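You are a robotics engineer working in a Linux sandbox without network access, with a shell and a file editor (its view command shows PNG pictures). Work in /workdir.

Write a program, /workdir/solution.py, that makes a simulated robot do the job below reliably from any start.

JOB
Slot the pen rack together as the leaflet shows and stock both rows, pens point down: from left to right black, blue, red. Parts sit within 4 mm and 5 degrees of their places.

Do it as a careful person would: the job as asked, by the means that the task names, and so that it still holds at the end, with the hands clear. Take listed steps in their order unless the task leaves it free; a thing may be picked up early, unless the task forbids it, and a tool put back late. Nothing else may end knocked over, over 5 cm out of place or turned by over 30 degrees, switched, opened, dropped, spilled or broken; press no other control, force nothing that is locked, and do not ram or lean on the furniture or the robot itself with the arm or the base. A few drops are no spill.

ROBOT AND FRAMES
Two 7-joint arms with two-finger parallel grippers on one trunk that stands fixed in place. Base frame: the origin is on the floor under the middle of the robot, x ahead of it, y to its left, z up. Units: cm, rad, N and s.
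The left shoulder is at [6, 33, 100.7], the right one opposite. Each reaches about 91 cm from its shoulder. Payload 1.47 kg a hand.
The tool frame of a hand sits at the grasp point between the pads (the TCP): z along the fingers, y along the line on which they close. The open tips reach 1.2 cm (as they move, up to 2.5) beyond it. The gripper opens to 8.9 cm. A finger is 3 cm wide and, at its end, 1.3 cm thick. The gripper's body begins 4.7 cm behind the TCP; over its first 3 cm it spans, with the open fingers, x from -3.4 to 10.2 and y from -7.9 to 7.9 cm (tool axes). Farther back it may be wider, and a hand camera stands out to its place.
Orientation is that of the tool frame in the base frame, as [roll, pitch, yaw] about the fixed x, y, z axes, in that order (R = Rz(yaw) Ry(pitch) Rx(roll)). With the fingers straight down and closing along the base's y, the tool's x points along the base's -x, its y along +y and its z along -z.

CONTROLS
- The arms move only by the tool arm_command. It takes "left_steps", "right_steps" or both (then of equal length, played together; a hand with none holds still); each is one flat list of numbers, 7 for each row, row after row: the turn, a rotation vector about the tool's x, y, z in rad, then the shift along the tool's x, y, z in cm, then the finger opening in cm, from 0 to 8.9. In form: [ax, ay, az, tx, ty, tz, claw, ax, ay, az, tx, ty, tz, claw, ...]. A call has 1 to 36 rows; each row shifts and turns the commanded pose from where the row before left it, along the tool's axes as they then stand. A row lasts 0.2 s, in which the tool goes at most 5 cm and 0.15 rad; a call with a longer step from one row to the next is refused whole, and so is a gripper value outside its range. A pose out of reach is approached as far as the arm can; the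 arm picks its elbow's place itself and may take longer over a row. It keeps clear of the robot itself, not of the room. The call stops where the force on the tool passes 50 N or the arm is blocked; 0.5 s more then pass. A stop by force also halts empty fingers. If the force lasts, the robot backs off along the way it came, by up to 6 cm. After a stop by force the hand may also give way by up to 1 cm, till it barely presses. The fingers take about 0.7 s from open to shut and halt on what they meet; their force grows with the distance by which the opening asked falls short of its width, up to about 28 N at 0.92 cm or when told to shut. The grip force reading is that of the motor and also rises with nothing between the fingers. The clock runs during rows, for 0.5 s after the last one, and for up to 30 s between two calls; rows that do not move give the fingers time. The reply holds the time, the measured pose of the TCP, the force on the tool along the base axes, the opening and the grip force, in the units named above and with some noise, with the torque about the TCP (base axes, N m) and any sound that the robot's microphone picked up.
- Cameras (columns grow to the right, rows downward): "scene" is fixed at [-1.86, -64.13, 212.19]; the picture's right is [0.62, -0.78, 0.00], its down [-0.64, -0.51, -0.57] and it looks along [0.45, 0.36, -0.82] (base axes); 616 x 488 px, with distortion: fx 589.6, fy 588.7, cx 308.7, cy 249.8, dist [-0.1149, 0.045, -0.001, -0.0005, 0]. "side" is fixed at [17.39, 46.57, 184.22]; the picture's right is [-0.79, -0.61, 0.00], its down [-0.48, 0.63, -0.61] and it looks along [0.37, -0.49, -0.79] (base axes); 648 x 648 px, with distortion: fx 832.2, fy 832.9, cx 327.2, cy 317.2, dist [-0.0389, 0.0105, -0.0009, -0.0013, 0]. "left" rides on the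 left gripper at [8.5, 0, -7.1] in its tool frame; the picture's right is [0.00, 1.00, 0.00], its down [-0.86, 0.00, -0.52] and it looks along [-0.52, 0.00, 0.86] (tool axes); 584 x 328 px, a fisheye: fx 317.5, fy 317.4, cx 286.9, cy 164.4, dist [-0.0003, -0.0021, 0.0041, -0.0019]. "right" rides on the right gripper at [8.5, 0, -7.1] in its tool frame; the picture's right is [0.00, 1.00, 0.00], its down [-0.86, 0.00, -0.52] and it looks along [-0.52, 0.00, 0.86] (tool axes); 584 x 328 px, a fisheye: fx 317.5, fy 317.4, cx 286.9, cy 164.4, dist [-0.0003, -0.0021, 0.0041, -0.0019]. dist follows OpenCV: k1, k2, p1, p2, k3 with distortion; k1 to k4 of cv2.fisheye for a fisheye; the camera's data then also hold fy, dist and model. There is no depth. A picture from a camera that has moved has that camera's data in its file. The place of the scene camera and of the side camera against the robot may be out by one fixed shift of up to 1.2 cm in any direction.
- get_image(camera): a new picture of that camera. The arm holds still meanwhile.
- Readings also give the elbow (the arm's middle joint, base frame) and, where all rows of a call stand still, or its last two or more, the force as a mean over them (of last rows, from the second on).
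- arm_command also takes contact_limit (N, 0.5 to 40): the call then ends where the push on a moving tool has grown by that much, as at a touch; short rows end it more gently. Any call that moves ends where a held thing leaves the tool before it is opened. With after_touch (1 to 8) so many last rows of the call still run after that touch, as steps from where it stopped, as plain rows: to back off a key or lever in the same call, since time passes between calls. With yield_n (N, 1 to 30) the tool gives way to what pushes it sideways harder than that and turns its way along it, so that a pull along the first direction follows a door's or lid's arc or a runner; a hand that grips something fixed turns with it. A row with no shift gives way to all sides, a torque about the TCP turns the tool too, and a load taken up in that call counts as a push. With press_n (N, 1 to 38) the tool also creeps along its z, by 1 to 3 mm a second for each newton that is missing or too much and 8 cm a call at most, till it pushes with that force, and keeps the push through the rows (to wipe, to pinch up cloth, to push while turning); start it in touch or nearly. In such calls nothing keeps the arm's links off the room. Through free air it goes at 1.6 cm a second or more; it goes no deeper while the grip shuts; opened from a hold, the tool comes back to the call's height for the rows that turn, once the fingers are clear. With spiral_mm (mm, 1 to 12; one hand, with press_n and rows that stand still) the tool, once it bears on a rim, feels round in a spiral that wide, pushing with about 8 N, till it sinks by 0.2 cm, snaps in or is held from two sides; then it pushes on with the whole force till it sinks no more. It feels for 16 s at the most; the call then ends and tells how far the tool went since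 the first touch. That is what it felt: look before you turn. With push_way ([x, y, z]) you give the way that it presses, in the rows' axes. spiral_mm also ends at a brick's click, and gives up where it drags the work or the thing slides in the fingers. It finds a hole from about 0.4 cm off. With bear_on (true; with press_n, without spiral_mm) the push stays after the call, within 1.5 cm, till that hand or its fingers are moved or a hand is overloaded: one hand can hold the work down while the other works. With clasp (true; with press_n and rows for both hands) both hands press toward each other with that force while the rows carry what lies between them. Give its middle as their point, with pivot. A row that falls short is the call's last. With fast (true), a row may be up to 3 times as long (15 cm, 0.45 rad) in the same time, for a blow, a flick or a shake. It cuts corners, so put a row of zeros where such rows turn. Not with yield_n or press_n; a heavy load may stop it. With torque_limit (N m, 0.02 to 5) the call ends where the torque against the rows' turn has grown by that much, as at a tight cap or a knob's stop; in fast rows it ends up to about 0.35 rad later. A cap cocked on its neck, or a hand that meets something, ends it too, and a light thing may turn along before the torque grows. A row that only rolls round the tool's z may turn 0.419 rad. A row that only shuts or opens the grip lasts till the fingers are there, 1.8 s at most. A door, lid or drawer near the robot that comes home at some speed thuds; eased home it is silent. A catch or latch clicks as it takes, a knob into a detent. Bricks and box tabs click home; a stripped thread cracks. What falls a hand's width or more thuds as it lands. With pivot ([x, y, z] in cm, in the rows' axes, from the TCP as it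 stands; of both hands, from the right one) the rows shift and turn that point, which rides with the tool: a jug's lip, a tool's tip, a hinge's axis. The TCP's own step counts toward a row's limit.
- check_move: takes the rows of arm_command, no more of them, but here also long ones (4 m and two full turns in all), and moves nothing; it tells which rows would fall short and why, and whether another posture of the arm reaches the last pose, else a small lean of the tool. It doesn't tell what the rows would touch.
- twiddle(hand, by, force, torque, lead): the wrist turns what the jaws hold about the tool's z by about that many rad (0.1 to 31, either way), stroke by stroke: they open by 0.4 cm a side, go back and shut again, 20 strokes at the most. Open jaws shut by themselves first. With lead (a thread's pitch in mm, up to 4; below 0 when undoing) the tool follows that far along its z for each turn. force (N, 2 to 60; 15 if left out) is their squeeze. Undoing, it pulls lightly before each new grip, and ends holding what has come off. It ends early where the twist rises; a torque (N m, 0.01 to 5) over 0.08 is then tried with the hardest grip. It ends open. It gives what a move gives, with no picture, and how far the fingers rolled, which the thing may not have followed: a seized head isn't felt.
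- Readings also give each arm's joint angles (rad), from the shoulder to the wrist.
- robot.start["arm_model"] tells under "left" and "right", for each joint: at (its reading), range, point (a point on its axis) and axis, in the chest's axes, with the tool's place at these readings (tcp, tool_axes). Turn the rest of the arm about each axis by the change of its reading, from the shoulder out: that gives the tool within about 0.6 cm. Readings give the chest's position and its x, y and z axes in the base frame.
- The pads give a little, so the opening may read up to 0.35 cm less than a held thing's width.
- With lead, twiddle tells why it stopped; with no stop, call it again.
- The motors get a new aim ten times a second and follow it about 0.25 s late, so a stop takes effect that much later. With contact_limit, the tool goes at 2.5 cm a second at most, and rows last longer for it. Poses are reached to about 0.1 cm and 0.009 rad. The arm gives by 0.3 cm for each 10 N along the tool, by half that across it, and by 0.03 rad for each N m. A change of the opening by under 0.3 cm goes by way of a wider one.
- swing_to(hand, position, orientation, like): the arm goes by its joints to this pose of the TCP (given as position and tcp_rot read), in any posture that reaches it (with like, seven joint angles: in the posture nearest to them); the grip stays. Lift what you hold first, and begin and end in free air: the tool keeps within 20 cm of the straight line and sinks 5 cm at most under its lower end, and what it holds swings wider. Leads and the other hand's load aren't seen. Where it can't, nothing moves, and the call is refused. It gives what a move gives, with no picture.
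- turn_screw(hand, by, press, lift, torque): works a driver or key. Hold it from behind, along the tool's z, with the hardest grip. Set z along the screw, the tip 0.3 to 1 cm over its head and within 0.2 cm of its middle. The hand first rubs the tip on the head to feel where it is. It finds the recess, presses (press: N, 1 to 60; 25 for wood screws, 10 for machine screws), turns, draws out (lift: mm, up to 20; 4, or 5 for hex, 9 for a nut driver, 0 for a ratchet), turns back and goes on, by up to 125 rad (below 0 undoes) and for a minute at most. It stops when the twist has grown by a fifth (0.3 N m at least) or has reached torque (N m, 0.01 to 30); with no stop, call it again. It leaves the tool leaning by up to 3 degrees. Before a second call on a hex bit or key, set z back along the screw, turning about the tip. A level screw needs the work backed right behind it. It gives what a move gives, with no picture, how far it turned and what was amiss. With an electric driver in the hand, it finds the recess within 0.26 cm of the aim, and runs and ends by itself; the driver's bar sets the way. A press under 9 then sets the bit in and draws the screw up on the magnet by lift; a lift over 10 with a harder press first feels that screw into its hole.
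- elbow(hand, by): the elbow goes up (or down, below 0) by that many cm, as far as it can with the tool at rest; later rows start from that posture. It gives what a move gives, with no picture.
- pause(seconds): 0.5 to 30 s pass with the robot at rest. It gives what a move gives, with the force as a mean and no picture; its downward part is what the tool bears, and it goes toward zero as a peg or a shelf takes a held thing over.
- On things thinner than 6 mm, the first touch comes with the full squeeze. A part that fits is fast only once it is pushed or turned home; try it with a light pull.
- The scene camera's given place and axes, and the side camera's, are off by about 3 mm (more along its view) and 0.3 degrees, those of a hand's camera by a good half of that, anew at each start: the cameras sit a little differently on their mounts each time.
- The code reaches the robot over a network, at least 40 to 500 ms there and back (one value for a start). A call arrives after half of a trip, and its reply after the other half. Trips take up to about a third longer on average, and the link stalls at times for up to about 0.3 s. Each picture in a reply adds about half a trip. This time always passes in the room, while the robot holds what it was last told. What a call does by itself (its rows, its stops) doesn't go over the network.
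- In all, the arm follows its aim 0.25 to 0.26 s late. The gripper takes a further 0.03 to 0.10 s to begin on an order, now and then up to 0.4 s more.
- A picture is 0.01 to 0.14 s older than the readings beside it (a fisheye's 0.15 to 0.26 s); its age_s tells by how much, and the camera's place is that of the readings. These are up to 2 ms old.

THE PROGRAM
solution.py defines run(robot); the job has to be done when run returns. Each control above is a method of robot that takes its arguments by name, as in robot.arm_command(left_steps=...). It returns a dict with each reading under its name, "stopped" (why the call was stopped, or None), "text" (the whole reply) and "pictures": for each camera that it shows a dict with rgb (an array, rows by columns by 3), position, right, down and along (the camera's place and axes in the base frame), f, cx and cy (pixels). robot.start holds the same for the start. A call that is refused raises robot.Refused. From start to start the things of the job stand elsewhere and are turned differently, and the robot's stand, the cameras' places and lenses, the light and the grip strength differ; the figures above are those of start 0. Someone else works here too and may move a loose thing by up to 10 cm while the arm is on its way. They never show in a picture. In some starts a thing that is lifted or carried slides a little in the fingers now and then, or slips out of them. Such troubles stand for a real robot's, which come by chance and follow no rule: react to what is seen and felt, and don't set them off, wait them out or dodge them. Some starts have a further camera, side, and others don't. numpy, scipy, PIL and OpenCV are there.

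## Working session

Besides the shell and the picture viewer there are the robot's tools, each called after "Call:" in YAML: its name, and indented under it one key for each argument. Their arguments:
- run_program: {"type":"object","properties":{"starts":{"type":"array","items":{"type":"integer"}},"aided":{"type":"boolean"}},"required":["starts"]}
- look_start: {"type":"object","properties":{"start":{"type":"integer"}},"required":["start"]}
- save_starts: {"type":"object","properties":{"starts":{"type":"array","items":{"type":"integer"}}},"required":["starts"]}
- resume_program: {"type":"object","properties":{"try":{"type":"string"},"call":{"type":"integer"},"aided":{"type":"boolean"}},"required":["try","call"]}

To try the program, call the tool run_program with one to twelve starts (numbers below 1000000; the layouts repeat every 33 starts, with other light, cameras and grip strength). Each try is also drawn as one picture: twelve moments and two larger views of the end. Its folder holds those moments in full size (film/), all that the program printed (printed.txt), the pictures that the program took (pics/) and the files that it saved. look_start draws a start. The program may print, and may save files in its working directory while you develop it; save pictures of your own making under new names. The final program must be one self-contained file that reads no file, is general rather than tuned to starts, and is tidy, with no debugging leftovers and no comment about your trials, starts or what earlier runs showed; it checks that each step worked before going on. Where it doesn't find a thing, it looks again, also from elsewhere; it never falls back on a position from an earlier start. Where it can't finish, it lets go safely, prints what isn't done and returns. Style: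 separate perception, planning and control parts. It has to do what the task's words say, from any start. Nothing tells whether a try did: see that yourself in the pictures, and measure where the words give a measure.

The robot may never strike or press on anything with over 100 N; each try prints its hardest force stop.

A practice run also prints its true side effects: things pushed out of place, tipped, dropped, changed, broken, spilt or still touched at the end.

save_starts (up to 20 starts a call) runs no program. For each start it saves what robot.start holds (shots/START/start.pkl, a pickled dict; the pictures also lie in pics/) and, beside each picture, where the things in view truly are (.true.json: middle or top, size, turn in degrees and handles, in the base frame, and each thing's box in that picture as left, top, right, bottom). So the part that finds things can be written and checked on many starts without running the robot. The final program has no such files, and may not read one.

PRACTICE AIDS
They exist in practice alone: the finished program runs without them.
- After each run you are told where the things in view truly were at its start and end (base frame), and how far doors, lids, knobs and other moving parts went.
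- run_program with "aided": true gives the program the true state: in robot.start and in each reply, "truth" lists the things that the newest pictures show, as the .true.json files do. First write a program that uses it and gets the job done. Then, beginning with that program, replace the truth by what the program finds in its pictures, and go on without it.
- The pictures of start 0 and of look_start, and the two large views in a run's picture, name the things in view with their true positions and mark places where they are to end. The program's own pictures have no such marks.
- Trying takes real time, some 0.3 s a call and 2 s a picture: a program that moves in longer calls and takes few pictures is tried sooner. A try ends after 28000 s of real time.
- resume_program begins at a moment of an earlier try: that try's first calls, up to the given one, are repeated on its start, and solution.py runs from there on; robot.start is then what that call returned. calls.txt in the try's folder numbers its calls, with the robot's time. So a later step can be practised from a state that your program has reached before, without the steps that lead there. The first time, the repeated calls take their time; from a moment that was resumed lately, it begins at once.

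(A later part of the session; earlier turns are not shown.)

```bash
cd /workdir; cat > dev/kin.py <<'E'
import numpy as np
from scipy.spatial.transform import Rotation as Rot
def rotv(v): return Rot.from_rotvec(v).as_matrix()
def logr(R): return Rot.from_matrix(R).as_rotvec()
def pose(R,p):
    T=np.eye(4); T[:3,:3]=R; T[:3,3]=p; return T
def inv(T): return pose(T[:3,:3].T,-T[:3,:3].T@T[:3,3])
def unit(v): v=np.asarray(v,float); return v/np.linalg.norm(v)
def rod(a,t):
    K=np.array([[0,-a[2],a[1]],[a[2],0,-a[0]],[-a[1],a[0],0]])
    return np.eye(3)+np.sin(t)*K+(1-np.cos(t))*K@K
class Kin:
    def __init__(s,start,side):
        m=start['arm_model'][side]; c=np.array(start['chest position'])
        s.at=np.array(m['at']); s.rng=np.array(m['range']); s.pt=np.array(m['point'])+c
        s.ax=np.array([unit(a) for a in m['axis']])
        s.T0=pose(Rot.from_matrix(np.array(m['tool_axes']).T).as_matrix(),np.array(m['tcp'])+c)
    def fk(s,q):
        R=np.eye(3);p=np.zeros(3);P=[];A=[]
        for i in range(7):
            P.append(R@s.pt[i]+p);A.append(R@s.ax[i])
            r=rod(s.ax[i],q[i]-s.at[i]); p=p+R@(s.pt[i]-r@s.pt[i]); R=R@r
        return pose(R,p)@s.T0,np.array(P),np.array(A)
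    def ik(s,T,q,it=150,pull=0.1):
        q=np.array(q,float)
        for k in range(it):
            C,P,A=s.fk(q)
            e=np.r_[(T[:3,3]-C[:3,3])/30,logr(T[:3,:3]@C[:3,:3].T)]
            J=np.vstack([np.cross(A,C[:3,3]-P).T/30,A.T])
            Ji=J.T@np.linalg.inv(J@J.T+1e-3*np.eye(6))
            n=np.zeros(7); n[2]=-q[2]*pull*(k<it-30)
            dq=Ji@e+(np.eye(7)-Ji@J)@n
            dq*=min(1,0.3/max(1e-9,abs(dq).max()))
            q+=dq; q[3]=min(q[3],2.72)
            q[[0,2,4,6]]=(q[[0,2,4,6]]+np.pi)%(2*np.pi)-np.pi
            q[[1,3,5]]=np.clip(q[[1,3,5]],s.rng[[1,3,5],0],s.rng[[1,3,5],1])
        return q,np.linalg.norm(e[:3])*30,np.linalg.norm(e[3:])
CAM=pose(np.array([[0,1,0],[-.8561,0,-.5167],[-.5167,0,.8561]]).T,[8.53,0,-7.11])
def view(pos,target,down):
    z=unit(np.subtract(target,pos)); y=unit(down-z*np.dot(down,z)); x=np.cross(y,z)
    T=pose(np.c_[x,y,z],pos)@inv(CAM); T[:3,:3]=Rot.from_matrix(T[:3,:3]).as_matrix(); return T
def tool(p,z,x):
    z=unit(z); x=unit(x-z*np.dot(x,z)); return pose(np.c_[x,np.cross(z,x),z],p)
E
cat > dev/t1.py <<'E'
import pickle,sys; sys.path.insert(0,'dev')
from kin import *
np.set_printoptions(precision=2,suppress=True,linewidth=150)
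st=pickle.load(open('shots/1/start.pkl','rb'))
for side in ('left','right'):
    k=Kin(st,side); T,P,A=k.fk(np.zeros(7)); print(side,'zero');print(T);print(P);print(A)
    for q4 in (2.5,2.6,2.7,2.75,2.8,3.0):
        T,P,A=k.fk([0,0,0,q4,0,0,0]); print(q4,np.linalg.norm(P[5]-P[1]))
E
python3 dev/t1.py
```

```text
left zero
[[ -1.    -0.     0.    -4.08]
 [  0.    -1.     0.    33.  ]
 [  0.     0.     1.   188.93]
 [  0.     0.     0.     1.  ]]
[[  6.02  33.   100.7 ]
 [  6.02  33.   100.7 ]
 [  6.02  33.   130.  ]
 [ 11.27  33.   130.  ]
 [  3.53  33.   164.25]
 [  3.53  33.   164.25]
 [ -4.08  33.   173.95]]
[[ 0.  0. -1.]
 [ 0.  1.  0.]
 [-0.  0. -1.]
 [ 0.  1.  0.]
 [-0. -0. -1.]
 [ 0.  1. -0.]
 [-0. -0. -1.]]
2.5 32.61004294088138
2.6 29.808568813315823
2.7 26.944038477907654
2.75 25.49156223750123
2.8 24.027703726440272
3.0 18.098980249526008
right zero
[[ -1.     0.    -0.    -4.08]
 [ -0.    -1.    -0.   -33.01]
 [ -0.    -0.     1.   188.93]
 [  0.     0.     0.     1.  ]]
[[  6.02 -33.   100.7 ]
 [  6.02 -33.   100.7 ]
 [  6.02 -33.   130.  ]
 [ 11.27 -33.   130.  ]
 [  3.52 -33.   164.25]
 [  3.52 -33.   164.25]
 [ -4.08 -33.   173.95]]
[[ 0.  0.  1.]
 [-0.  1.  0.]
 [ 0. -0.  1.]
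 [-0.  1.  0.]
 [-0. -0.  1.]
 [-0.  1.  0.]
 [-0. -0.  1.]]
2.5 32.617317749331114
2.6 29.815989961589437
2.7 26.95161192514067
2.75 25.49921610015811
2.8 24.035442272231595
3.0 18.107131863153874
```

```bash
cd /workdir; sed -i 's/q+=dq; q\[3\]=min(q\[3\],2.72)/q+=dq; q[3]=max(q[3],0.45)/' dev/kin.py
cat > dev/t1.py <<'E'
import pickle,sys; sys.path.insert(0,'dev')
from kin import *
np.set_printoptions(precision=2,suppress=True,linewidth=150)
st=pickle.load(open('shots/1/start.pkl','rb'))
k=Kin(st,'left')
for q4 in (0,.2,.3,.4,.5,.6,.7,.8,1):
    T,P,A=k.fk([0,0,0,q4,0,0,0]); print(q4,np.linalg.norm(P[5]-P[1]))
for side in ('left','right'):
  k=Kin(st,side)
  for name,T in [('down inward',tool([61,2,95],[0,0,-1],np.array([-1,0,0]))),('down outward',tool([61,2,95],[0,0,-1],np.array([1,0,0]))),('x=+y',tool([61,2,95],[0,0,-1],np.array([0,1,0]))),('x=-y',tool([61,2,95],[0,0,-1],np.array([0,-1,0]))),
   ('top view',view([61,2,105],[61,2,75],np.array([-1,0,0]))),('top view',view([76,-3,100],[76,-3,75],np.array([-1,0,0]))),('45',view([45,2,95],[61,2,75],np.array([-1,0,0])))]:
    q0=k.at.copy(); q0[6]=0
    q,e,r=k.ik(T,q0); print(side,name,T[:3,3],q,round(e,2),round(r,3))
E
python3 dev/t1.py
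```

```text
0 63.597218928084835
0.2 64.55929610445823
0.3 64.8004754634643
0.4 64.8807919037764
0.5 64.80004057254077
0.6 64.55842743188725
0.7 64.15656885756344
0.8 63.59549044423785
1 62.00181004694714
left down inward [61.  2. 95.] [ 0.51  0.58 -0.    1.29  0.    1.27 -2.63] 0.0 0.0
left down outward [61.  2. 95.] [ 0.51  0.58 -0.    1.29  0.    1.27  0.51] 0.0 0.0
left x=+y [61.  2. 95.] [ 0.51  0.58 -0.    1.29  0.    1.27  2.08] 0.0 0.0
left x=-y [61.  2. 95.] [ 0.51  0.58 -0.    1.29  0.    1.27 -1.06] 0.0 0.0
left top view [57.37  2.   94.51] [ 0.6   0.2  -0.    2.02 -0.6   0.54  1.07] 0.0 0.0
left top view [72.37 -3.   89.51] [ 0.56  0.77 -0.02  1.31 -0.45  0.64  0.86] 0.0 0.0
left 45 [48.72  2.   84.54] [ 0.9   0.3   0.    2.39 -2.04  0.97  2.72] 0.0 0.0
right down inward [61.  2. 95.] [ 0.57  0.68  0.    1.13 -0.    1.33 -2.57] 0.0 0.0
right down outward [61.  2. 95.] [ 0.57  0.68  0.    1.13 -0.    1.33  0.57] 0.0 0.0
right x=+y [61.  2. 95.] [ 0.57  0.68  0.    1.13 -0.    1.33 -1.  ] 0.0 0.0
right x=-y [61.  2. 95.] [ 0.57  0.68  0.    1.13 -0.    1.33  2.14] 0.0 0.0
right top view [57.37  2.   94.51] [ 0.67  0.28  0.    1.91 -0.61  0.6   1.11] 0.0 0.0
right top view [72.37 -3.   89.51] [ 0.46  0.66 -0.    1.5  -0.47  0.53  0.82] 0.0 0.0
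right 45 [48.72  2.   84.54] [-0.96 -1.39  1.67  2.27 -1.25 -0.18  2.72] 0.0 0.0
```

```bash
cd /workdir; cat > dev/harness.py <<'E'
import pickle,time
class Log:
    """records every call and reply"""
    def __init__(s,r): s.r=r; s.start=r.start; s.Refused=r.Refused; s.log=[('start',{},r.start)]
    def __getattr__(s,n):
        def f(**k):
            try: o=getattr(s.r,n)(**k)
            except s.r.Refused as e:
                s.log.append((n,k,{'refused':str(e)})); raise
            s.log.append((n,k,o)); return o
        return f
    def save(s): pickle.dump(s.log,open('log.pkl','wb'))
class Arm:
    def __init__(s,r,side):
        s.r=r;s.side=side;s.kin=Kin(r.start,side);s.take(r.start);s.gap=min(8.9,r.start[side+'_finger_gap'])
    def take(s,o):
        s.o=o; s.T=pose(Rot.from_euler('xyz',o[s.side+'_tcp_rot']).as_matrix(),o[s.side+'_position']); s.q=np.array(o[s.side+'_joint angles']); return o
    def rows(s,A,B,gap,v=4.,w=.13):
        d=inv(A)@B; r=logr(d[:3,:3]); n=max(1,int(np.ceil(max(np.linalg.norm(d[:3,3])/v,np.linalg.norm(r)/w))))
        out=[];prev=np.eye(4)
        for i in range(1,n+1):
            c=pose(rotv(r*i/n),d[:3,3]*i/n); st=inv(prev)@c; prev=c
            out.append([*logr(st[:3,:3]),*st[:3,3],gap])
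        return out
    def send(s,rows,**k):
        for i in range(0,len(rows),36):
            o=s.take(s.r.arm_command(**{s.side+'_steps':[float(x) for r in rows[i:i+36] for x in r]},**k))
            if o['stopped']: print('stopped',o['stopped']); break
        return o
    def go(s,B,gap=None,v=4.,w=.13,**k):
        if gap is not None: s.gap=gap
        o=s.send(s.rows(s.T,B,s.gap,v,w),**k)
        print(s.side,'go',B[:3,3].round(2),'err',(s.T[:3,3]-B[:3,3]).round(2),logr(s.T[:3,:3]@B[:3,:3].T).round(3),'q',s.q.round(2),'t',o['time'],list(o['pictures']))
        return o
    def shift(s,d,**k):
        B=s.T.copy();B[:3,3]+=d;return s.go(B,**k)
    def grip(s,g):
        s.gap=g; o=s.send([[0]*6+[g]]); print('grip',g,o[s.side+'_finger_gap'],o[s.side+'_finger_force'],o['time']); return o
    def swing(s,B,like=None):
        k={} if like is None else {'like':[float(x) for x in like]}
        o=s.take(s.r.swing_to(hand=s.side,position=B[:3,3].tolist(),orientation=Rot.from_matrix(B[:3,:3]).as_euler('xyz').tolist(),**k))
        print(s.side,'swing',(s.T[:3,3]-B[:3,3]).round(2),s.q.round(2),o['time'],o['stopped']); return o
    def pic(s,cam=None):
        return s.take(s.r.get_image(camera=cam or s.side))
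X,Y,Z=np.eye(3)
E
cat > dev/e1.py <<'E'
def body(r):
    import os; print(os.getcwd(),os.listdir('.'),os.path.exists('/workdir/dev/kin.py'))
    L,R=Arm(r,'left'),Arm(r,'right')
    o=L.shift([0,0,5]); print(o['text'])
    B=tool([48,25,110],-Z,X); L.swing(B,[0.2,0.1,0,1.6,0,1.4,0.2])
    B=tool([45,-35,110],-Z,X); R.swing(B,[0,0.1,0,1.6,0,1.4,0])
    def v(a,p,t,d=-X):
        a.go(view(np.array(p,float),np.array(t,float),d)); o=a.pic()
        return o
    o=v(L,[61,26,112],[61,26,75]); print(o['text']); print({k:x for k,x in o['pictures']['left'].items() if k!='rgb'})
    v(L,[58,26,103],[61,26,75])
    v(L,[42,26,100],[58,26,80])
    v(L,[38,26,93],[58,26,80])
    v(L,[42,36,96],[58,26,80],-Z)
    v(L,[42,18,96],[58,26,80],-Z)
    v(L,[55,10,110],[61,2,75])
    v(L,[61,2,102],[61,2,75])
    v(L,[61,2,94],[61,2,75])
    v(L,[48,2,95],[61,2,76])
    v(L,[61,8,94],[61,6,75])
    v(L,[72,-2,100],[76,-3,75])
    v(L,[74,-3,92],[76,-3,75])
    v(L,[70,0,108],[95,-3,88],-Z)
    v(L,[50,20,112],[61,20,75])
    v(R,[58,-19,112],[58,-19,75])
    v(R,[58,-19,104],[58,-19,75])
    v(R,[42,-25,100],[58,-19,82],-Z)
    v(R,[60,-8,112],[95,-5,88],-Z)
    v(R,[72,-12,104],[95,-12,86],-Z)
    v(R,[45,-35,115],[55,-35,75])
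    # look at each other's fingers
    L.go(tool([48,6,100],-Z,Y)); 
    R.go(view(np.array([48,-14,106.]),np.array([48,6,102.]),-Z))
    for g in (8.9,6,4,2,0.5,0):
        L.grip(g); R.pic(); L.pic()
    L.go(tool([48,6,100],-Z,X))
    for g in (0,4,8.9):
        L.grip(g); R.pic()
    r.get_image(camera='side'); r.get_image(camera='scene')
    for x in (78,80,82,84):
        B=tool([x,-20,80],-Z,Y); d=inv(R.T)@B
        print(x,r.check_move(right_steps=[*map(float,logr(d[:3,:3])),*map(float,d[:3,3]),8.9])['text'])
def run(robot):
    r=Log(robot); np.set_printoptions(precision=3,suppress=True,linewidth=150)
    try: body(r)
    finally: r.save()
E
cat dev/kin.py dev/harness.py dev/e1.py > solution.py
```

```text
(no output)
```

Call:
run_program:
  starts: [1]
  aided: true

```text
start 1: the program crashed; ended at 12 s after 5 calls; force stops 0; side effects: none; picture: runs/004_start1/film.png
truly, at the start (base frame, cm): side panel middle [57.1, 26.6, 80.8], turned 0.0 degrees; hole plate middle [72.9, -3.1, 75.4], turned -94.0 degrees; side panel middle [61.6, 26.6, 80.8], turned -180.0 degrees; hole plate middle [79.1, -3.5, 75.4], turned -94.0 degrees; header panel middle [66.5, 26.6, 80.8], turned -90.0 degrees; click pen middle [57.8, -13.7, 81.7], turned -115.0 degrees; click pen middle [56.2, -17.5, 81.7], turned -45.0 degrees; click pen middle [54.5, -21.1, 81.7], turned 25.0 degrees; click pen middle [62.2, -15.5, 81.7], turned 95.0 degrees; click pen middle [60.3, -19.4, 81.7], turned 165.0 degrees; click pen middle [58.6, -23.3, 81.7], turned -125.0 degrees; panel holder middle [61.6, 26.6, 75.0], turned -90.0 degrees; pen rack base middle [61.0, 2.0, 76.7], turned -90.0 degrees
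truly, at the end (base frame, cm): side panel middle [57.1, 26.6, 80.8], turned 0.0 degrees; hole plate middle [72.9, -3.1, 75.4], turned -94.0 degrees; side panel middle [61.6, 26.6, 80.8], turned -180.0 degrees; hole plate middle [79.1, -3.5, 75.4], turned -94.0 degrees; header panel middle [66.5, 26.6, 80.8], turned -90.0 degrees; click pen middle [57.8, -13.7, 81.7], turned -115.0 degrees; click pen middle [56.2, -17.5, 81.7], turned -45.0 degrees; click pen middle [54.5, -21.1, 81.7], turned 25.0 degrees; click pen middle [62.2, -15.5, 81.7], turned 95.0 degrees; click pen middle [60.3, -19.4, 81.7], turned 165.0 degrees; click pen middle [58.6, -23.3, 81.7], turned -125.0 degrees; panel holder middle [61.6, 26.6, 75.0], turned -90.0 degrees; pen rack base middle [61.0, 2.0, 76.7], turned -90.0 degrees; pen block middle [58.3, -18.4, 76.5], turned -115.0 degrees; plate rest middle [76.0, -3.3, 74.6], turned -94.0 degrees
/workdir/runs/004_start1 ['.link', 'solution.py', 'printed.txt', 'pics'] True
left go [ 43.29  26.43 113.07] err [ 0.04  0.05 -0.15] [0. 0. 0.] q [ 1.13 -0.46 -0.71  1.88 -0.29  1.61 -2.68] t 1.2 []
time: 1.2
left_position: [43.33, 26.48, 112.92]
left_tcp_rot: [-3.141, 0.0, -3.141]
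left_contact_force: [0.8, 0.5, 0.2]
left_moment: [-0.01, 0.01, 0.04]
left_finger_gap: 8.9
left_finger_force: 0.1
left_joint angles: [1.129, -0.456, -0.71, 1.883, -0.291, 1.611, -2.683]
left_elbow: [5.3, 43.03, 128.69]
right_position: [45.82, -65.84, 105.61]
right_tcp_rot: [3.141, 0.0, -3.141]
right_contact_force: [-0.2, 0.0, 0.8]
right_moment: [0.0, -0.01, 0.02]
right_finger_gap: 8.89
right_finger_force: 0.1
right_joint angles: [-0.194, 0.147, -0.541, 1.632, 0.077, 1.384, 2.396]
right_elbow: [13.82, -37.2, 128.94]
left joints allow a turn about the tool's z of: [1.222, -6.109]
chest position: [0.02, 0.0, 100.7]
chest axes: [[1.0, 0.0, 0.0], [0.0, 1.0, 0.0], [0.0, 0.0, 1.0]]
left swing [0.02 0.05 0.  ] [ 0.26 -0.17 -0.07  1.84 -0.01  1.47  0.2 ] 5.4 None
right swing [-0.01  0.1   0.  ] [-0.   -0.3  -0.04  1.96 -0.01  1.47 -0.04] 9.1 None
left go [ 57.37  26.   101.51] err [ 0.11 -0.02  0.05] [-0.003  0.007 -0.002] q [ 0.14 -0.18  0.01  2.31 -0.15  0.49  0.26] t 10.9 []
Traceback (most recent call last):
  File "solution.py", line 133, in run
    try: body(r)
         ~~~~^^^
  File "solution.py", line 98, in body
    o=v(L,[61,26,112],[61,26,75]); print(o['text']); print({k:x for k,x in o['pictures']['left'].items() if k!='rgb'})
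  File "solution.py", line 96, in v
    a.go(view(np.array(p,float),np.array(t,float),d)); o=a.pic()
                                                         ~~~~~^^
  File "solution.py", line 87, in pic
    return s.take(s.r.get_image(camera=cam or s.side))
           ~~~~~~^^^^^^^^^^^^^^^^^^^^^^^^^^^^^^^^^^^^^
  File "solution.py", line 60, in take
    s.o=o; s.T=pose(Rot.from_euler('xyz',o[s.side+'_tcp_rot']).as_matrix(),o[s.side+'_position']); s.q=np.array(o[s.side+'_joint angles']); return o
                                         ~^^^^^^^^^^^^^^^^^^^
KeyError: 'left_tcp_rot'
```

```bash
cd /workdir; ls -R runs/004_start1 | head -40; cat runs/004_start1/calls.txt; python3 -c "
import pickle
l=pickle.load(open('runs/004_start1/log.pkl','rb'))
o=l[-1][2]
for k,v in o.items():
    if k=='pictures': print({c:{a:b for a,b in p.items() if a!='rgb'} for c,p in v.items()})
    else: print(k,v)
print(l[1][2].keys())
"
sed -i "s/return s.take(s.r.get_image(camera=cam or s.side))/return s.r.get_image(camera=cam or s.side)/" dev/harness.py; cat dev/kin.py dev/harness.py dev/e1.py > solution.py
```

```text
runs/004_start1:
calls.txt
film
film.png
log.pkl
pics
printed.txt
solution.py

runs/004_start1/film:
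00_0s.png
01_0s.png
02_6s.png
03_6s.png
04_6s.png
05_6s.png
06_11s.png
07_11s.png
08_11s.png
09_11s.png
10_12s.png
11_12s.png

runs/004_start1/pics:
000_left.json
000_left.png
000_right.json
000_right.png
000_scene.json
000_scene.png
000_side.json
000_side.png
007_left.json
007_left.png
1 1.2 s arm_command
2 5.4 s swing_to
3 9.1 s swing_to
4 10.9 s arm_command
5 11.3 s get_image
stopped None
text taken
taken 
truth [{'name': 'side panel', 'centre': [57.1, 26.6, 80.8], 'size': [0.5, 12.9, 12.4], 'yaw': 0.0, 'tilt': 0, 'foot_top_z': [74.6, 87.0]}, {'name': 'hole plate', 'centre': [72.9, -3.1, 75.4], 'size': [16.6, 3.8, 0.5], 'yaw': -94.0, 'tilt': 0, 'foot_top_z': [75.2, 75.7]}, {'name': 'side panel', 'centre': [61.6, 26.6, 80.8], 'size': [0.5, 12.9, 12.4], 'yaw': -180.0, 'tilt': 0, 'foot_top_z': [74.6, 87.0]}, {'name': 'hole plate', 'centre': [79.1, -3.5, 75.4], 'size': [16.6, 3.8, 0.5], 'yaw': -94.0, 'tilt': 0, 'foot_top_z': [75.2, 75.7]}, {'name': 'header panel', 'centre': [66.5, 26.6, 80.8], 'size': [17.6, 0.5, 12.5], 'yaw': -90.0, 'tilt': 3, 'foot_top_z': [74.6, 87.1]}, {'name': 'click pen', 'centre': [57.8, -13.7, 81.7], 'size': [1.3, 1.1, 14.2], 'yaw': -115.0, 'tilt': 0, 'foot_top_z': [74.6, 88.8]}, {'name': 'click pen', 'centre': [56.2, -17.5, 81.7], 'size': [1.3, 1.1, 14.2], 'yaw': -45.0, 'tilt': 0, 'foot_top_z': [74.6, 88.8]}, {'name': 'click pen', 'centre': [54.5, -21.1, 81.7], 'size': [1.3, 1.1, 14.2], 'yaw': 25.0, 'tilt': 0, 'foot_top_z': [74.6, 88.8]}, {'name': 'click pen', 'centre': [62.2, -15.5, 81.7], 'size': [1.3, 1.1, 14.2], 'yaw': 95.0, 'tilt': 0, 'foot_top_z': [74.6, 88.8]}, {'name': 'click pen', 'centre': [60.3, -19.4, 81.7], 'size': [1.3, 1.1, 14.2], 'yaw': 165.0, 'tilt': 0, 'foot_top_z': [74.6, 88.8]}, {'name': 'click pen', 'centre': [58.6, -23.3, 81.7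], 'size': [1.3, 1.1, 14.2], 'yaw': -125.0, 'tilt': 0, 'foot_top_z': [74.6, 88.8]}, {'name': 'panel holder', 'centre': [61.6, 26.6, 75.0], 'size': [20.0, 12.5, 2.0], 'yaw': -90.0, 'tilt': 0, 'foot_top_z': [74.0, 76.0]}, {'name': 'pen rack base', 'centre': [61.0, 2.0, 76.7], 'size': [17.0, 15.1, 5.4], 'yaw': -90.0, 'tilt': 0, 'foot_top_z': [74.0, 79.4]}, {'name': 'pen block', 'centre': [58.3, -18.4, 76.5], 'size': [12.5, 9.0, 5.0], 'yaw': -115.0, 'tilt': 0, 'foot_top_z': [74.0, 79.0]}, {'name': 'plate rest', 'centre': [76.0, -3.3, 74.6], 'size': [11.4, 11.0, 1.2], 'yaw': -94.0, 'tilt': 0, 'foot_top_z': [74.0, 75.2]}]
{'left': {'position': array([ 61.1 ,  25.91, 111.99]), 'right': array([-0.0014, -1.    ,  0.0034]), 'down': array([-1.    ,  0.0014,  0.0068]), 'along': array([-0.0068, -0.0034, -1.    ]), 'f': 317.5, 'cx': 286.9, 'cy': 164.4, 'fy': 317.4, 'dist': array([-0.0003, -0.0021,  0.0041, -0.0019]), 'model': 'fisheye', 'age_s': 0.206}}
dict_keys(['stopped', 'text', 'time', 'left_position', 'left_tcp_rot', 'left_contact_force', 'left_moment', 'left_finger_gap', 'left_finger_force', 'left_joint angles', 'left_elbow', 'right_position', 'right_tcp_rot', 'right_contact_force', 'right_moment', 'right_finger_gap', 'right_finger_force', 'right_joint angles', 'right_elbow', "left joints allow a turn about the tool's z of", 'chest position', 'chest axes', 'truth', 'pictures'])
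```

Call:
run_program:
  starts: [1]
  aided: true

```text
start 1: the program ran to its end; ended at 95 s after 78 calls; force stops 0; side effects: none; picture: runs/005_start1/film.png
truly, at the start (base frame, cm): side panel middle [57.1, 26.6, 80.8], turned 0.0 degrees; hole plate middle [72.9, -3.1, 75.4], turned -94.0 degrees; side panel middle [61.6, 26.6, 80.8], turned -180.0 degrees; hole plate middle [79.1, -3.5, 75.4], turned -94.0 degrees; header panel middle [66.5, 26.6, 80.8], turned -90.0 degrees; click pen middle [57.8, -13.7, 81.7], turned -115.0 degrees; click pen middle [56.2, -17.5, 81.7], turned -45.0 degrees; click pen middle [54.5, -21.1, 81.7], turned 25.0 degrees; click pen middle [62.2, -15.5, 81.7], turned 95.0 degrees; click pen middle [60.3, -19.4, 81.7], turned 165.0 degrees; click pen middle [58.6, -23.3, 81.7], turned -125.0 degrees; panel holder middle [61.6, 26.6, 75.0], turned -90.0 degrees; pen rack base middle [61.0, 2.0, 76.7], turned -90.0 degrees
truly, at the end (base frame, cm): side panel middle [57.1, 26.6, 80.8], turned 0.0 degrees; hole plate middle [72.9, -3.1, 75.4], turned -94.0 degrees; side panel middle [61.6, 26.6, 80.8], turned -180.0 degrees; hole plate middle [79.1, -3.5, 75.4], turned -94.0 degrees; header panel middle [66.5, 26.6, 80.8], turned -90.0 degrees; click pen middle [57.8, -13.7, 81.7], turned -115.0 degrees; click pen middle [56.2, -17.5, 81.7], turned -45.0 degrees; click pen middle [54.5, -21.1, 81.7], turned 25.0 degrees; click pen middle [62.2, -15.5, 81.7], turned 95.0 degrees; click pen middle [60.3, -19.4, 81.7], turned 165.0 degrees; click pen middle [58.6, -23.3, 81.7], turned -125.0 degrees; pen rack base middle [61.0, 2.0, 76.7], turned -90.0 degrees; pen block middle [58.3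, -18.4, 76.5], turned -115.0 degrees; panel holder middle [61.6, 26.6, 75.0], turned -90.0 degrees; plate rest middle [76.0, -3.3, 74.6], turned -94.0 degrees
.001  0.004] q [ 2.9  -0.96 -2.08  1.62 -2.64  0.96  2.02] t 41.6 []
left go [ 49.51  20.   100.91] err [ 0.18  0.48 -0.15] [-0.001 -0.005 -0.006] q [ 1.32 -0.77 -0.88  2.6  -1.55  0.79  1.42] t 45.4 []
right go [ 54.37 -19.   101.51] err [-0.19  0.01  0.03] [0.    0.004 0.002] q [-0.   -0.25  0.31  2.35 -0.17  0.52  0.45] t 48.1 []
right go [ 54.37 -19.    93.51] err [ 0.19  0.03 -0.01] [-0.     0.002  0.003] q [-0.09 -0.1   0.38  2.46 -0.4   0.28  0.65] t 50.0 []
right go [ 46.3  -23.39  89.89] err [ 0.13  0.04 -0.14] [-0.005 -0.001 -0.006] q [-0.6   0.61  0.67  2.96 -0.24 -1.5  -0.45] t 53.5 []
right go [ 66.59  -7.43 103.08] err [-0.29 -0.08  0.07] [ 0.002 -0.002 -0.002] q [-0.    0.72  0.8   2.01  0.55 -1.28 -0.72] t 56.4 []
right go [ 78.03 -12.    94.67] err [ 0.58  0.08 -0.16] [ 0.001 -0.004  0.002] q [ 0.05  1.07  0.66  1.52  0.46 -1.09 -0.8 ] t 58.4 []
right go [ 44.02 -35.   103.94] err [-0.6  -0.14  0.35] [0.    0.004 0.002] q [-0.03 -0.91 -0.04  2.88  0.05  0.38 -0.11] t 62.1 []
left go [ 48.   6. 100.] err [-0.11 -0.11 -0.05] [-0.004  0.002  0.003] q [ 1.64  0.18 -1.14  1.85  0.17  1.22  2.02] t 66.9 []
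right go [ 48.    -4.42 100.38] err [ 0.05 -0.08  0.2 ] [ 0.003 -0.003 -0.002] q [ 1.92 -2.02 -1.68  2.39 -0.1   0.42 -1.73] t 70.7 []
grip 8.9 8.9 0.0 71.7
grip 6 6.01 0.0 73.9
grip 4 3.98 0.1 76.0
grip 2 2.0 0.1 78.2
grip 0.5 0.41 0.0 80.4
grip 0 0.0 22.8 82.5
left go [ 48.   6. 100.] err [ 0.07  0.13 -0.06] [-0.002  0.003  0.   ] q [ 1.42  0.13 -0.9   1.85  0.11  1.22  0.48] t 86.8 []
grip 0 0.0 22.8 87.9
grip 4 4.0 0.1 89.8
grip 8.9 8.84 0.2 91.7
78 right hand would fall short: row 1 (row 1: joint 1 at its end (1 is at the shoulder); short by 1.6 cm and 0.087 rad; no clear posture reaches the last pose from here; it does with the tool turned by [0.0, -0.262, 0.0] rad about the base axes)
80 right hand would fall short: row 1 (row 1: joint 1 at its end (1 is at the shoulder); short by 3.7 cm and 0.157 rad; no clear posture reaches the last pose from here; it does with the tool turned by [0.367, -0.367, 0.0] rad about the base axes)
82 right hand would fall short: row 1 (row 1: joint 1 at its end (1 is at the shoulder); short by 5.6 cm and 0.244 rad; no clear posture reaches the last pose from here; it does with the tool turned by [0.0, -0.524, 0.0] rad about the base axes)
84 right hand would fall short: row 1 (row 1: joint 1 at its end (1 is at the shoulder); short by 7.7 cm and 0.332 rad; no clear posture reaches the last pose from here)
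```

```bash
cd /workdir; head -60 runs/005_start1/printed.txt | cut -c1-250 | tail -36; ls runs/005_start1/pics | grep png | tr '\n' ' '
cat > dev/mont.py <<'E'
import cv2,sys,numpy as np,os
def mont(files,out,cols=2,scale=1.6):
    ims=[]
    for f in files:
        im=cv2.imread(f) if isinstance(f,str) else f
        im=cv2.resize(im,None,fx=scale,fy=scale,interpolation=cv2.INTER_CUBIC if scale>1 else cv2.INTER_AREA)
        if isinstance(f,str): cv2.putText(im,os.path.basename(f),(5,18),0,.6,(0,0,255),2)
        ims.append(im)
    h=max(i.shape[0] for i in ims);w=max(i.shape[1] for i in ims)
    ims=[cv2.copyMakeBorder(i,0,h-i.shape[0],0,w-i.shape[1],0) for i in ims]
    while len(ims)%cols: ims.append(ims[0]*0)
    cv2.imwrite(out,np.vstack([np.hstack(ims[i:i+cols]) for i in range(0,len(ims),cols)]))
if __name__=='__main__': mont(sys.argv[4:],sys.argv[1],int(sys.argv[2]),float(sys.argv[3]))
E
F=($(ls runs/005_start1/pics/*.png | grep -v 000_)); python3 dev/mont.py v/a.png 2 1.6 ${F[@]:0:6}; python3 dev/mont.py v/b.png 2 1.6 ${F[@]:6:8}; python3 dev/mont.py v/c.png 2 1.6 ${F[@]:15:6};  python3 dev/mont.py v/d.png 3 1.1 ${F[@]:21:15}
```

```text
left go [ 57.37  26.   101.51] err [0.02 0.05 0.05] [ 0.005 -0.003 -0.   ] q [ 0.14 -0.19  0.01  2.32 -0.17  0.48  0.28] t 11.1 []
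taken
{'position': array([ 60.94,  25.89, 112.09]), 'right': array([-0.001, -1.   , -0.004]), 'down': array([-1.   ,  0.001, -0.005]), 'along': array([ 0.005,  0.004, -1.   ]), 'f': 317.5, 'cx': 286.9, 'cy': 164.4, 'fy': 317.4, 'dist': array([-0.   , -0.00
left go [55.51 26.   92.18] err [-0.07  0.02 -0.01] [-0.003 -0.005 -0.002] q [-0.12 -0.09  0.18  2.56 -0.7   0.02  0.75] t 13.0 []
left go [45.72 26.   89.54] err [-0.22 -0.13  0.2 ] [-0.002  0.001 -0.005] q [ 1.1  -0.6  -1.    2.98 -2.7   0.87  2.43] t 16.9 []
left go [44.82 26.   84.24] err [ 0.21 -0.09 -0.11] [ 0.003  0.003 -0.001] q [ 2.4  -0.5  -2.27  3.02 -3.06  1.78  2.78] t 19.2 []
left go [46.8  33.   86.45] err [-1.43 -5.96 -1.9 ] [-0.029 -0.107  0.474] q [ 2.79 -0.25 -2.63  3.03 -3.08  1.63  3.02] t 20.7 []
left go [46.83 20.42 86.3 ] err [-0.05 -0.1  -0.13] [0.002 0.009 0.004] q [ 2.75 -0.52 -1.94  2.67 -1.97  1.74  2.72] t 23.1 []
left go [53.15  7.56 99.33] err [-0.03  0.36  0.09] [-0.001 -0.002 -0.005] q [ 2.02 -0.82 -1.28  2.32 -1.58  0.91  1.63] t 25.7 []
left go [57.37  2.   91.51] err [-0.14 -0.22  0.22] [0.003 0.    0.004] q [ 2.62 -0.8  -1.73  1.96 -1.45  1.08  1.49] t 27.6 []
left go [57.37  2.   83.51] err [ 0.34  0.18 -0.03] [ 0.001 -0.001  0.005] q [ 2.71 -0.9  -1.9   1.98 -1.64  1.    1.62] t 29.7 []
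left go [50.93  2.   84.29] err [-0.12 -0.08 -0.14] [-0.005 -0.002 -0.002] q [ 2.86 -0.7  -1.97  2.39 -2.25  1.34  2.38] t 32.0 []
left go [57.37  6.9  83.56] err [-0.21  0.13 -0.09] [ 0.003  0.004 -0.004] q [ 2.48 -0.83 -1.88  2.13 -1.66  0.79  1.63] t 34.4 []
left go [70.07 -2.44 89.07] err [-0.32  0.01 -0.07] [ 0.001  0.004 -0.001] q [ 2.95 -1.01 -2.    1.53 -1.7   0.99  1.46] t 36.8 []
left go [71.62 -3.   81.15] err [ 0.16 -0.15  0.07] [-0.    -0.005 -0.   ] q [ 3.06 -1.18 -2.09  1.37 -1.77  0.98  1.44] t 38.8 []
left go [75.92 -0.71 98.63] err [ 0.28 -0.28  0.22] [-0.001 -0.001  0.004] q [ 2.9  -0.96 -2.08  1.62 -2.64  0.96  2.02] t 41.6 []
left go [ 49.51  20.   100.91] err [ 0.18  0.48 -0.15] [-0.001 -0.005 -0.006] q [ 1.32 -0.77 -0.88  2.6  -1.55  0.79  1.42] t 45.4 []
right go [ 54.37 -19.   101.51] err [-0.19  0.01  0.03] [0.    0.004 0.002] q [-0.   -0.25  0.31  2.35 -0.17  0.52  0.45] t 48.1 []
right go [ 54.37 -19.    93.51] err [ 0.19  0.03 -0.01] [-0.     0.002  0.003] q [-0.09 -0.1   0.38  2.46 -0.4   0.28  0.65] t 50.0 []
right go [ 46.3  -23.39  89.89] err [ 0.13  0.04 -0.14] [-0.005 -0.001 -0.006] q [-0.6   0.61  0.67  2.96 -0.24 -1.5  -0.45] t 53.5 []
right go [ 66.59  -7.43 103.08] err [-0.29 -0.08  0.07] [ 0.002 -0.002 -0.002] q [-0.    0.72  0.8   2.01  0.55 -1.28 -0.72] t 56.4 []
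right go [ 78.03 -12.    94.67] err [ 0.58  0.08 -0.16] [ 0.001 -0.004  0.002] q [ 0.05  1.07  0.66  1.52  0.46 -1.09 -0.8 ] t 58.4 []
right go [ 44.02 -35.   103.94] err [-0.6  -0.14  0.35] [0.    0.004 0.002] q [-0.03 -0.91 -0.04  2.88  0.05  0.38 -0.11] t 62.1 []
left go [ 48.   6. 100.] err [-0.11 -0.11 -0.05] [-0.004  0.002  0.003] q [ 1.64  0.18 -1.14  1.85  0.17  1.22  2.02] t 66.9 []
right go [ 48.    -4.42 100.38] err [ 0.05 -0.08  0.2 ] [ 0.003 -0.003 -0.002] q [ 1.92 -2.02 -1.68  2.39 -0.1   0.42 -1.73] t 70.7 []
grip 8.9 8.9 0.0 71.7
grip 6 6.01 0.0 73.9
grip 4 3.98 0.1 76.0
grip 2 2.0 0.1 78.2
grip 0.5 0.41 0.0 80.4
grip 0 0.0 22.8 82.5
left go [ 48.   6. 100.] err [ 0.07  0.13 -0.06] [-0.002  0.003  0.   ] q [ 1.42  0.13 -0.9   1.85  0.11  1.22  0.48] t 86.8 []
grip 0 0.0 22.8 87.9
grip 4 4.0 0.1 89.8
grip 8.9 8.84 0.2 91.7
78 right hand would fall short: row 1 (row 1: joint 1 at its end (1 is at the shoulder); short by 1.6 cm and 0.087 rad; no clear posture reaches the last pose from here; it does with the tool turned by [0.0, -0.262, 0.0] rad about the base axes)
000_left.png 000_right.png 000_scene.png 000_side.png 007_left.png 009_left.png 012_left.png 014_left.png 016_left.png 019_left.png 021_left.png 023_left.png 026_left.png 028_left.png 030_left.png 033_left.png 035_left.png 037_left.png 040_left.png 042_right.png 044_right.png 047_right.png 049_right.png 051_right.png 054_right.png 059_right.png 060_left.png 063_right.png 064_left.png 066_right.png 067_left.png 070_right.png 071_left.png 073_right.png 074_left.png 076_right.png 077_left.png 081_right.png 083_right.png 085_right.png 086_side.png 088_scene.png 
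```

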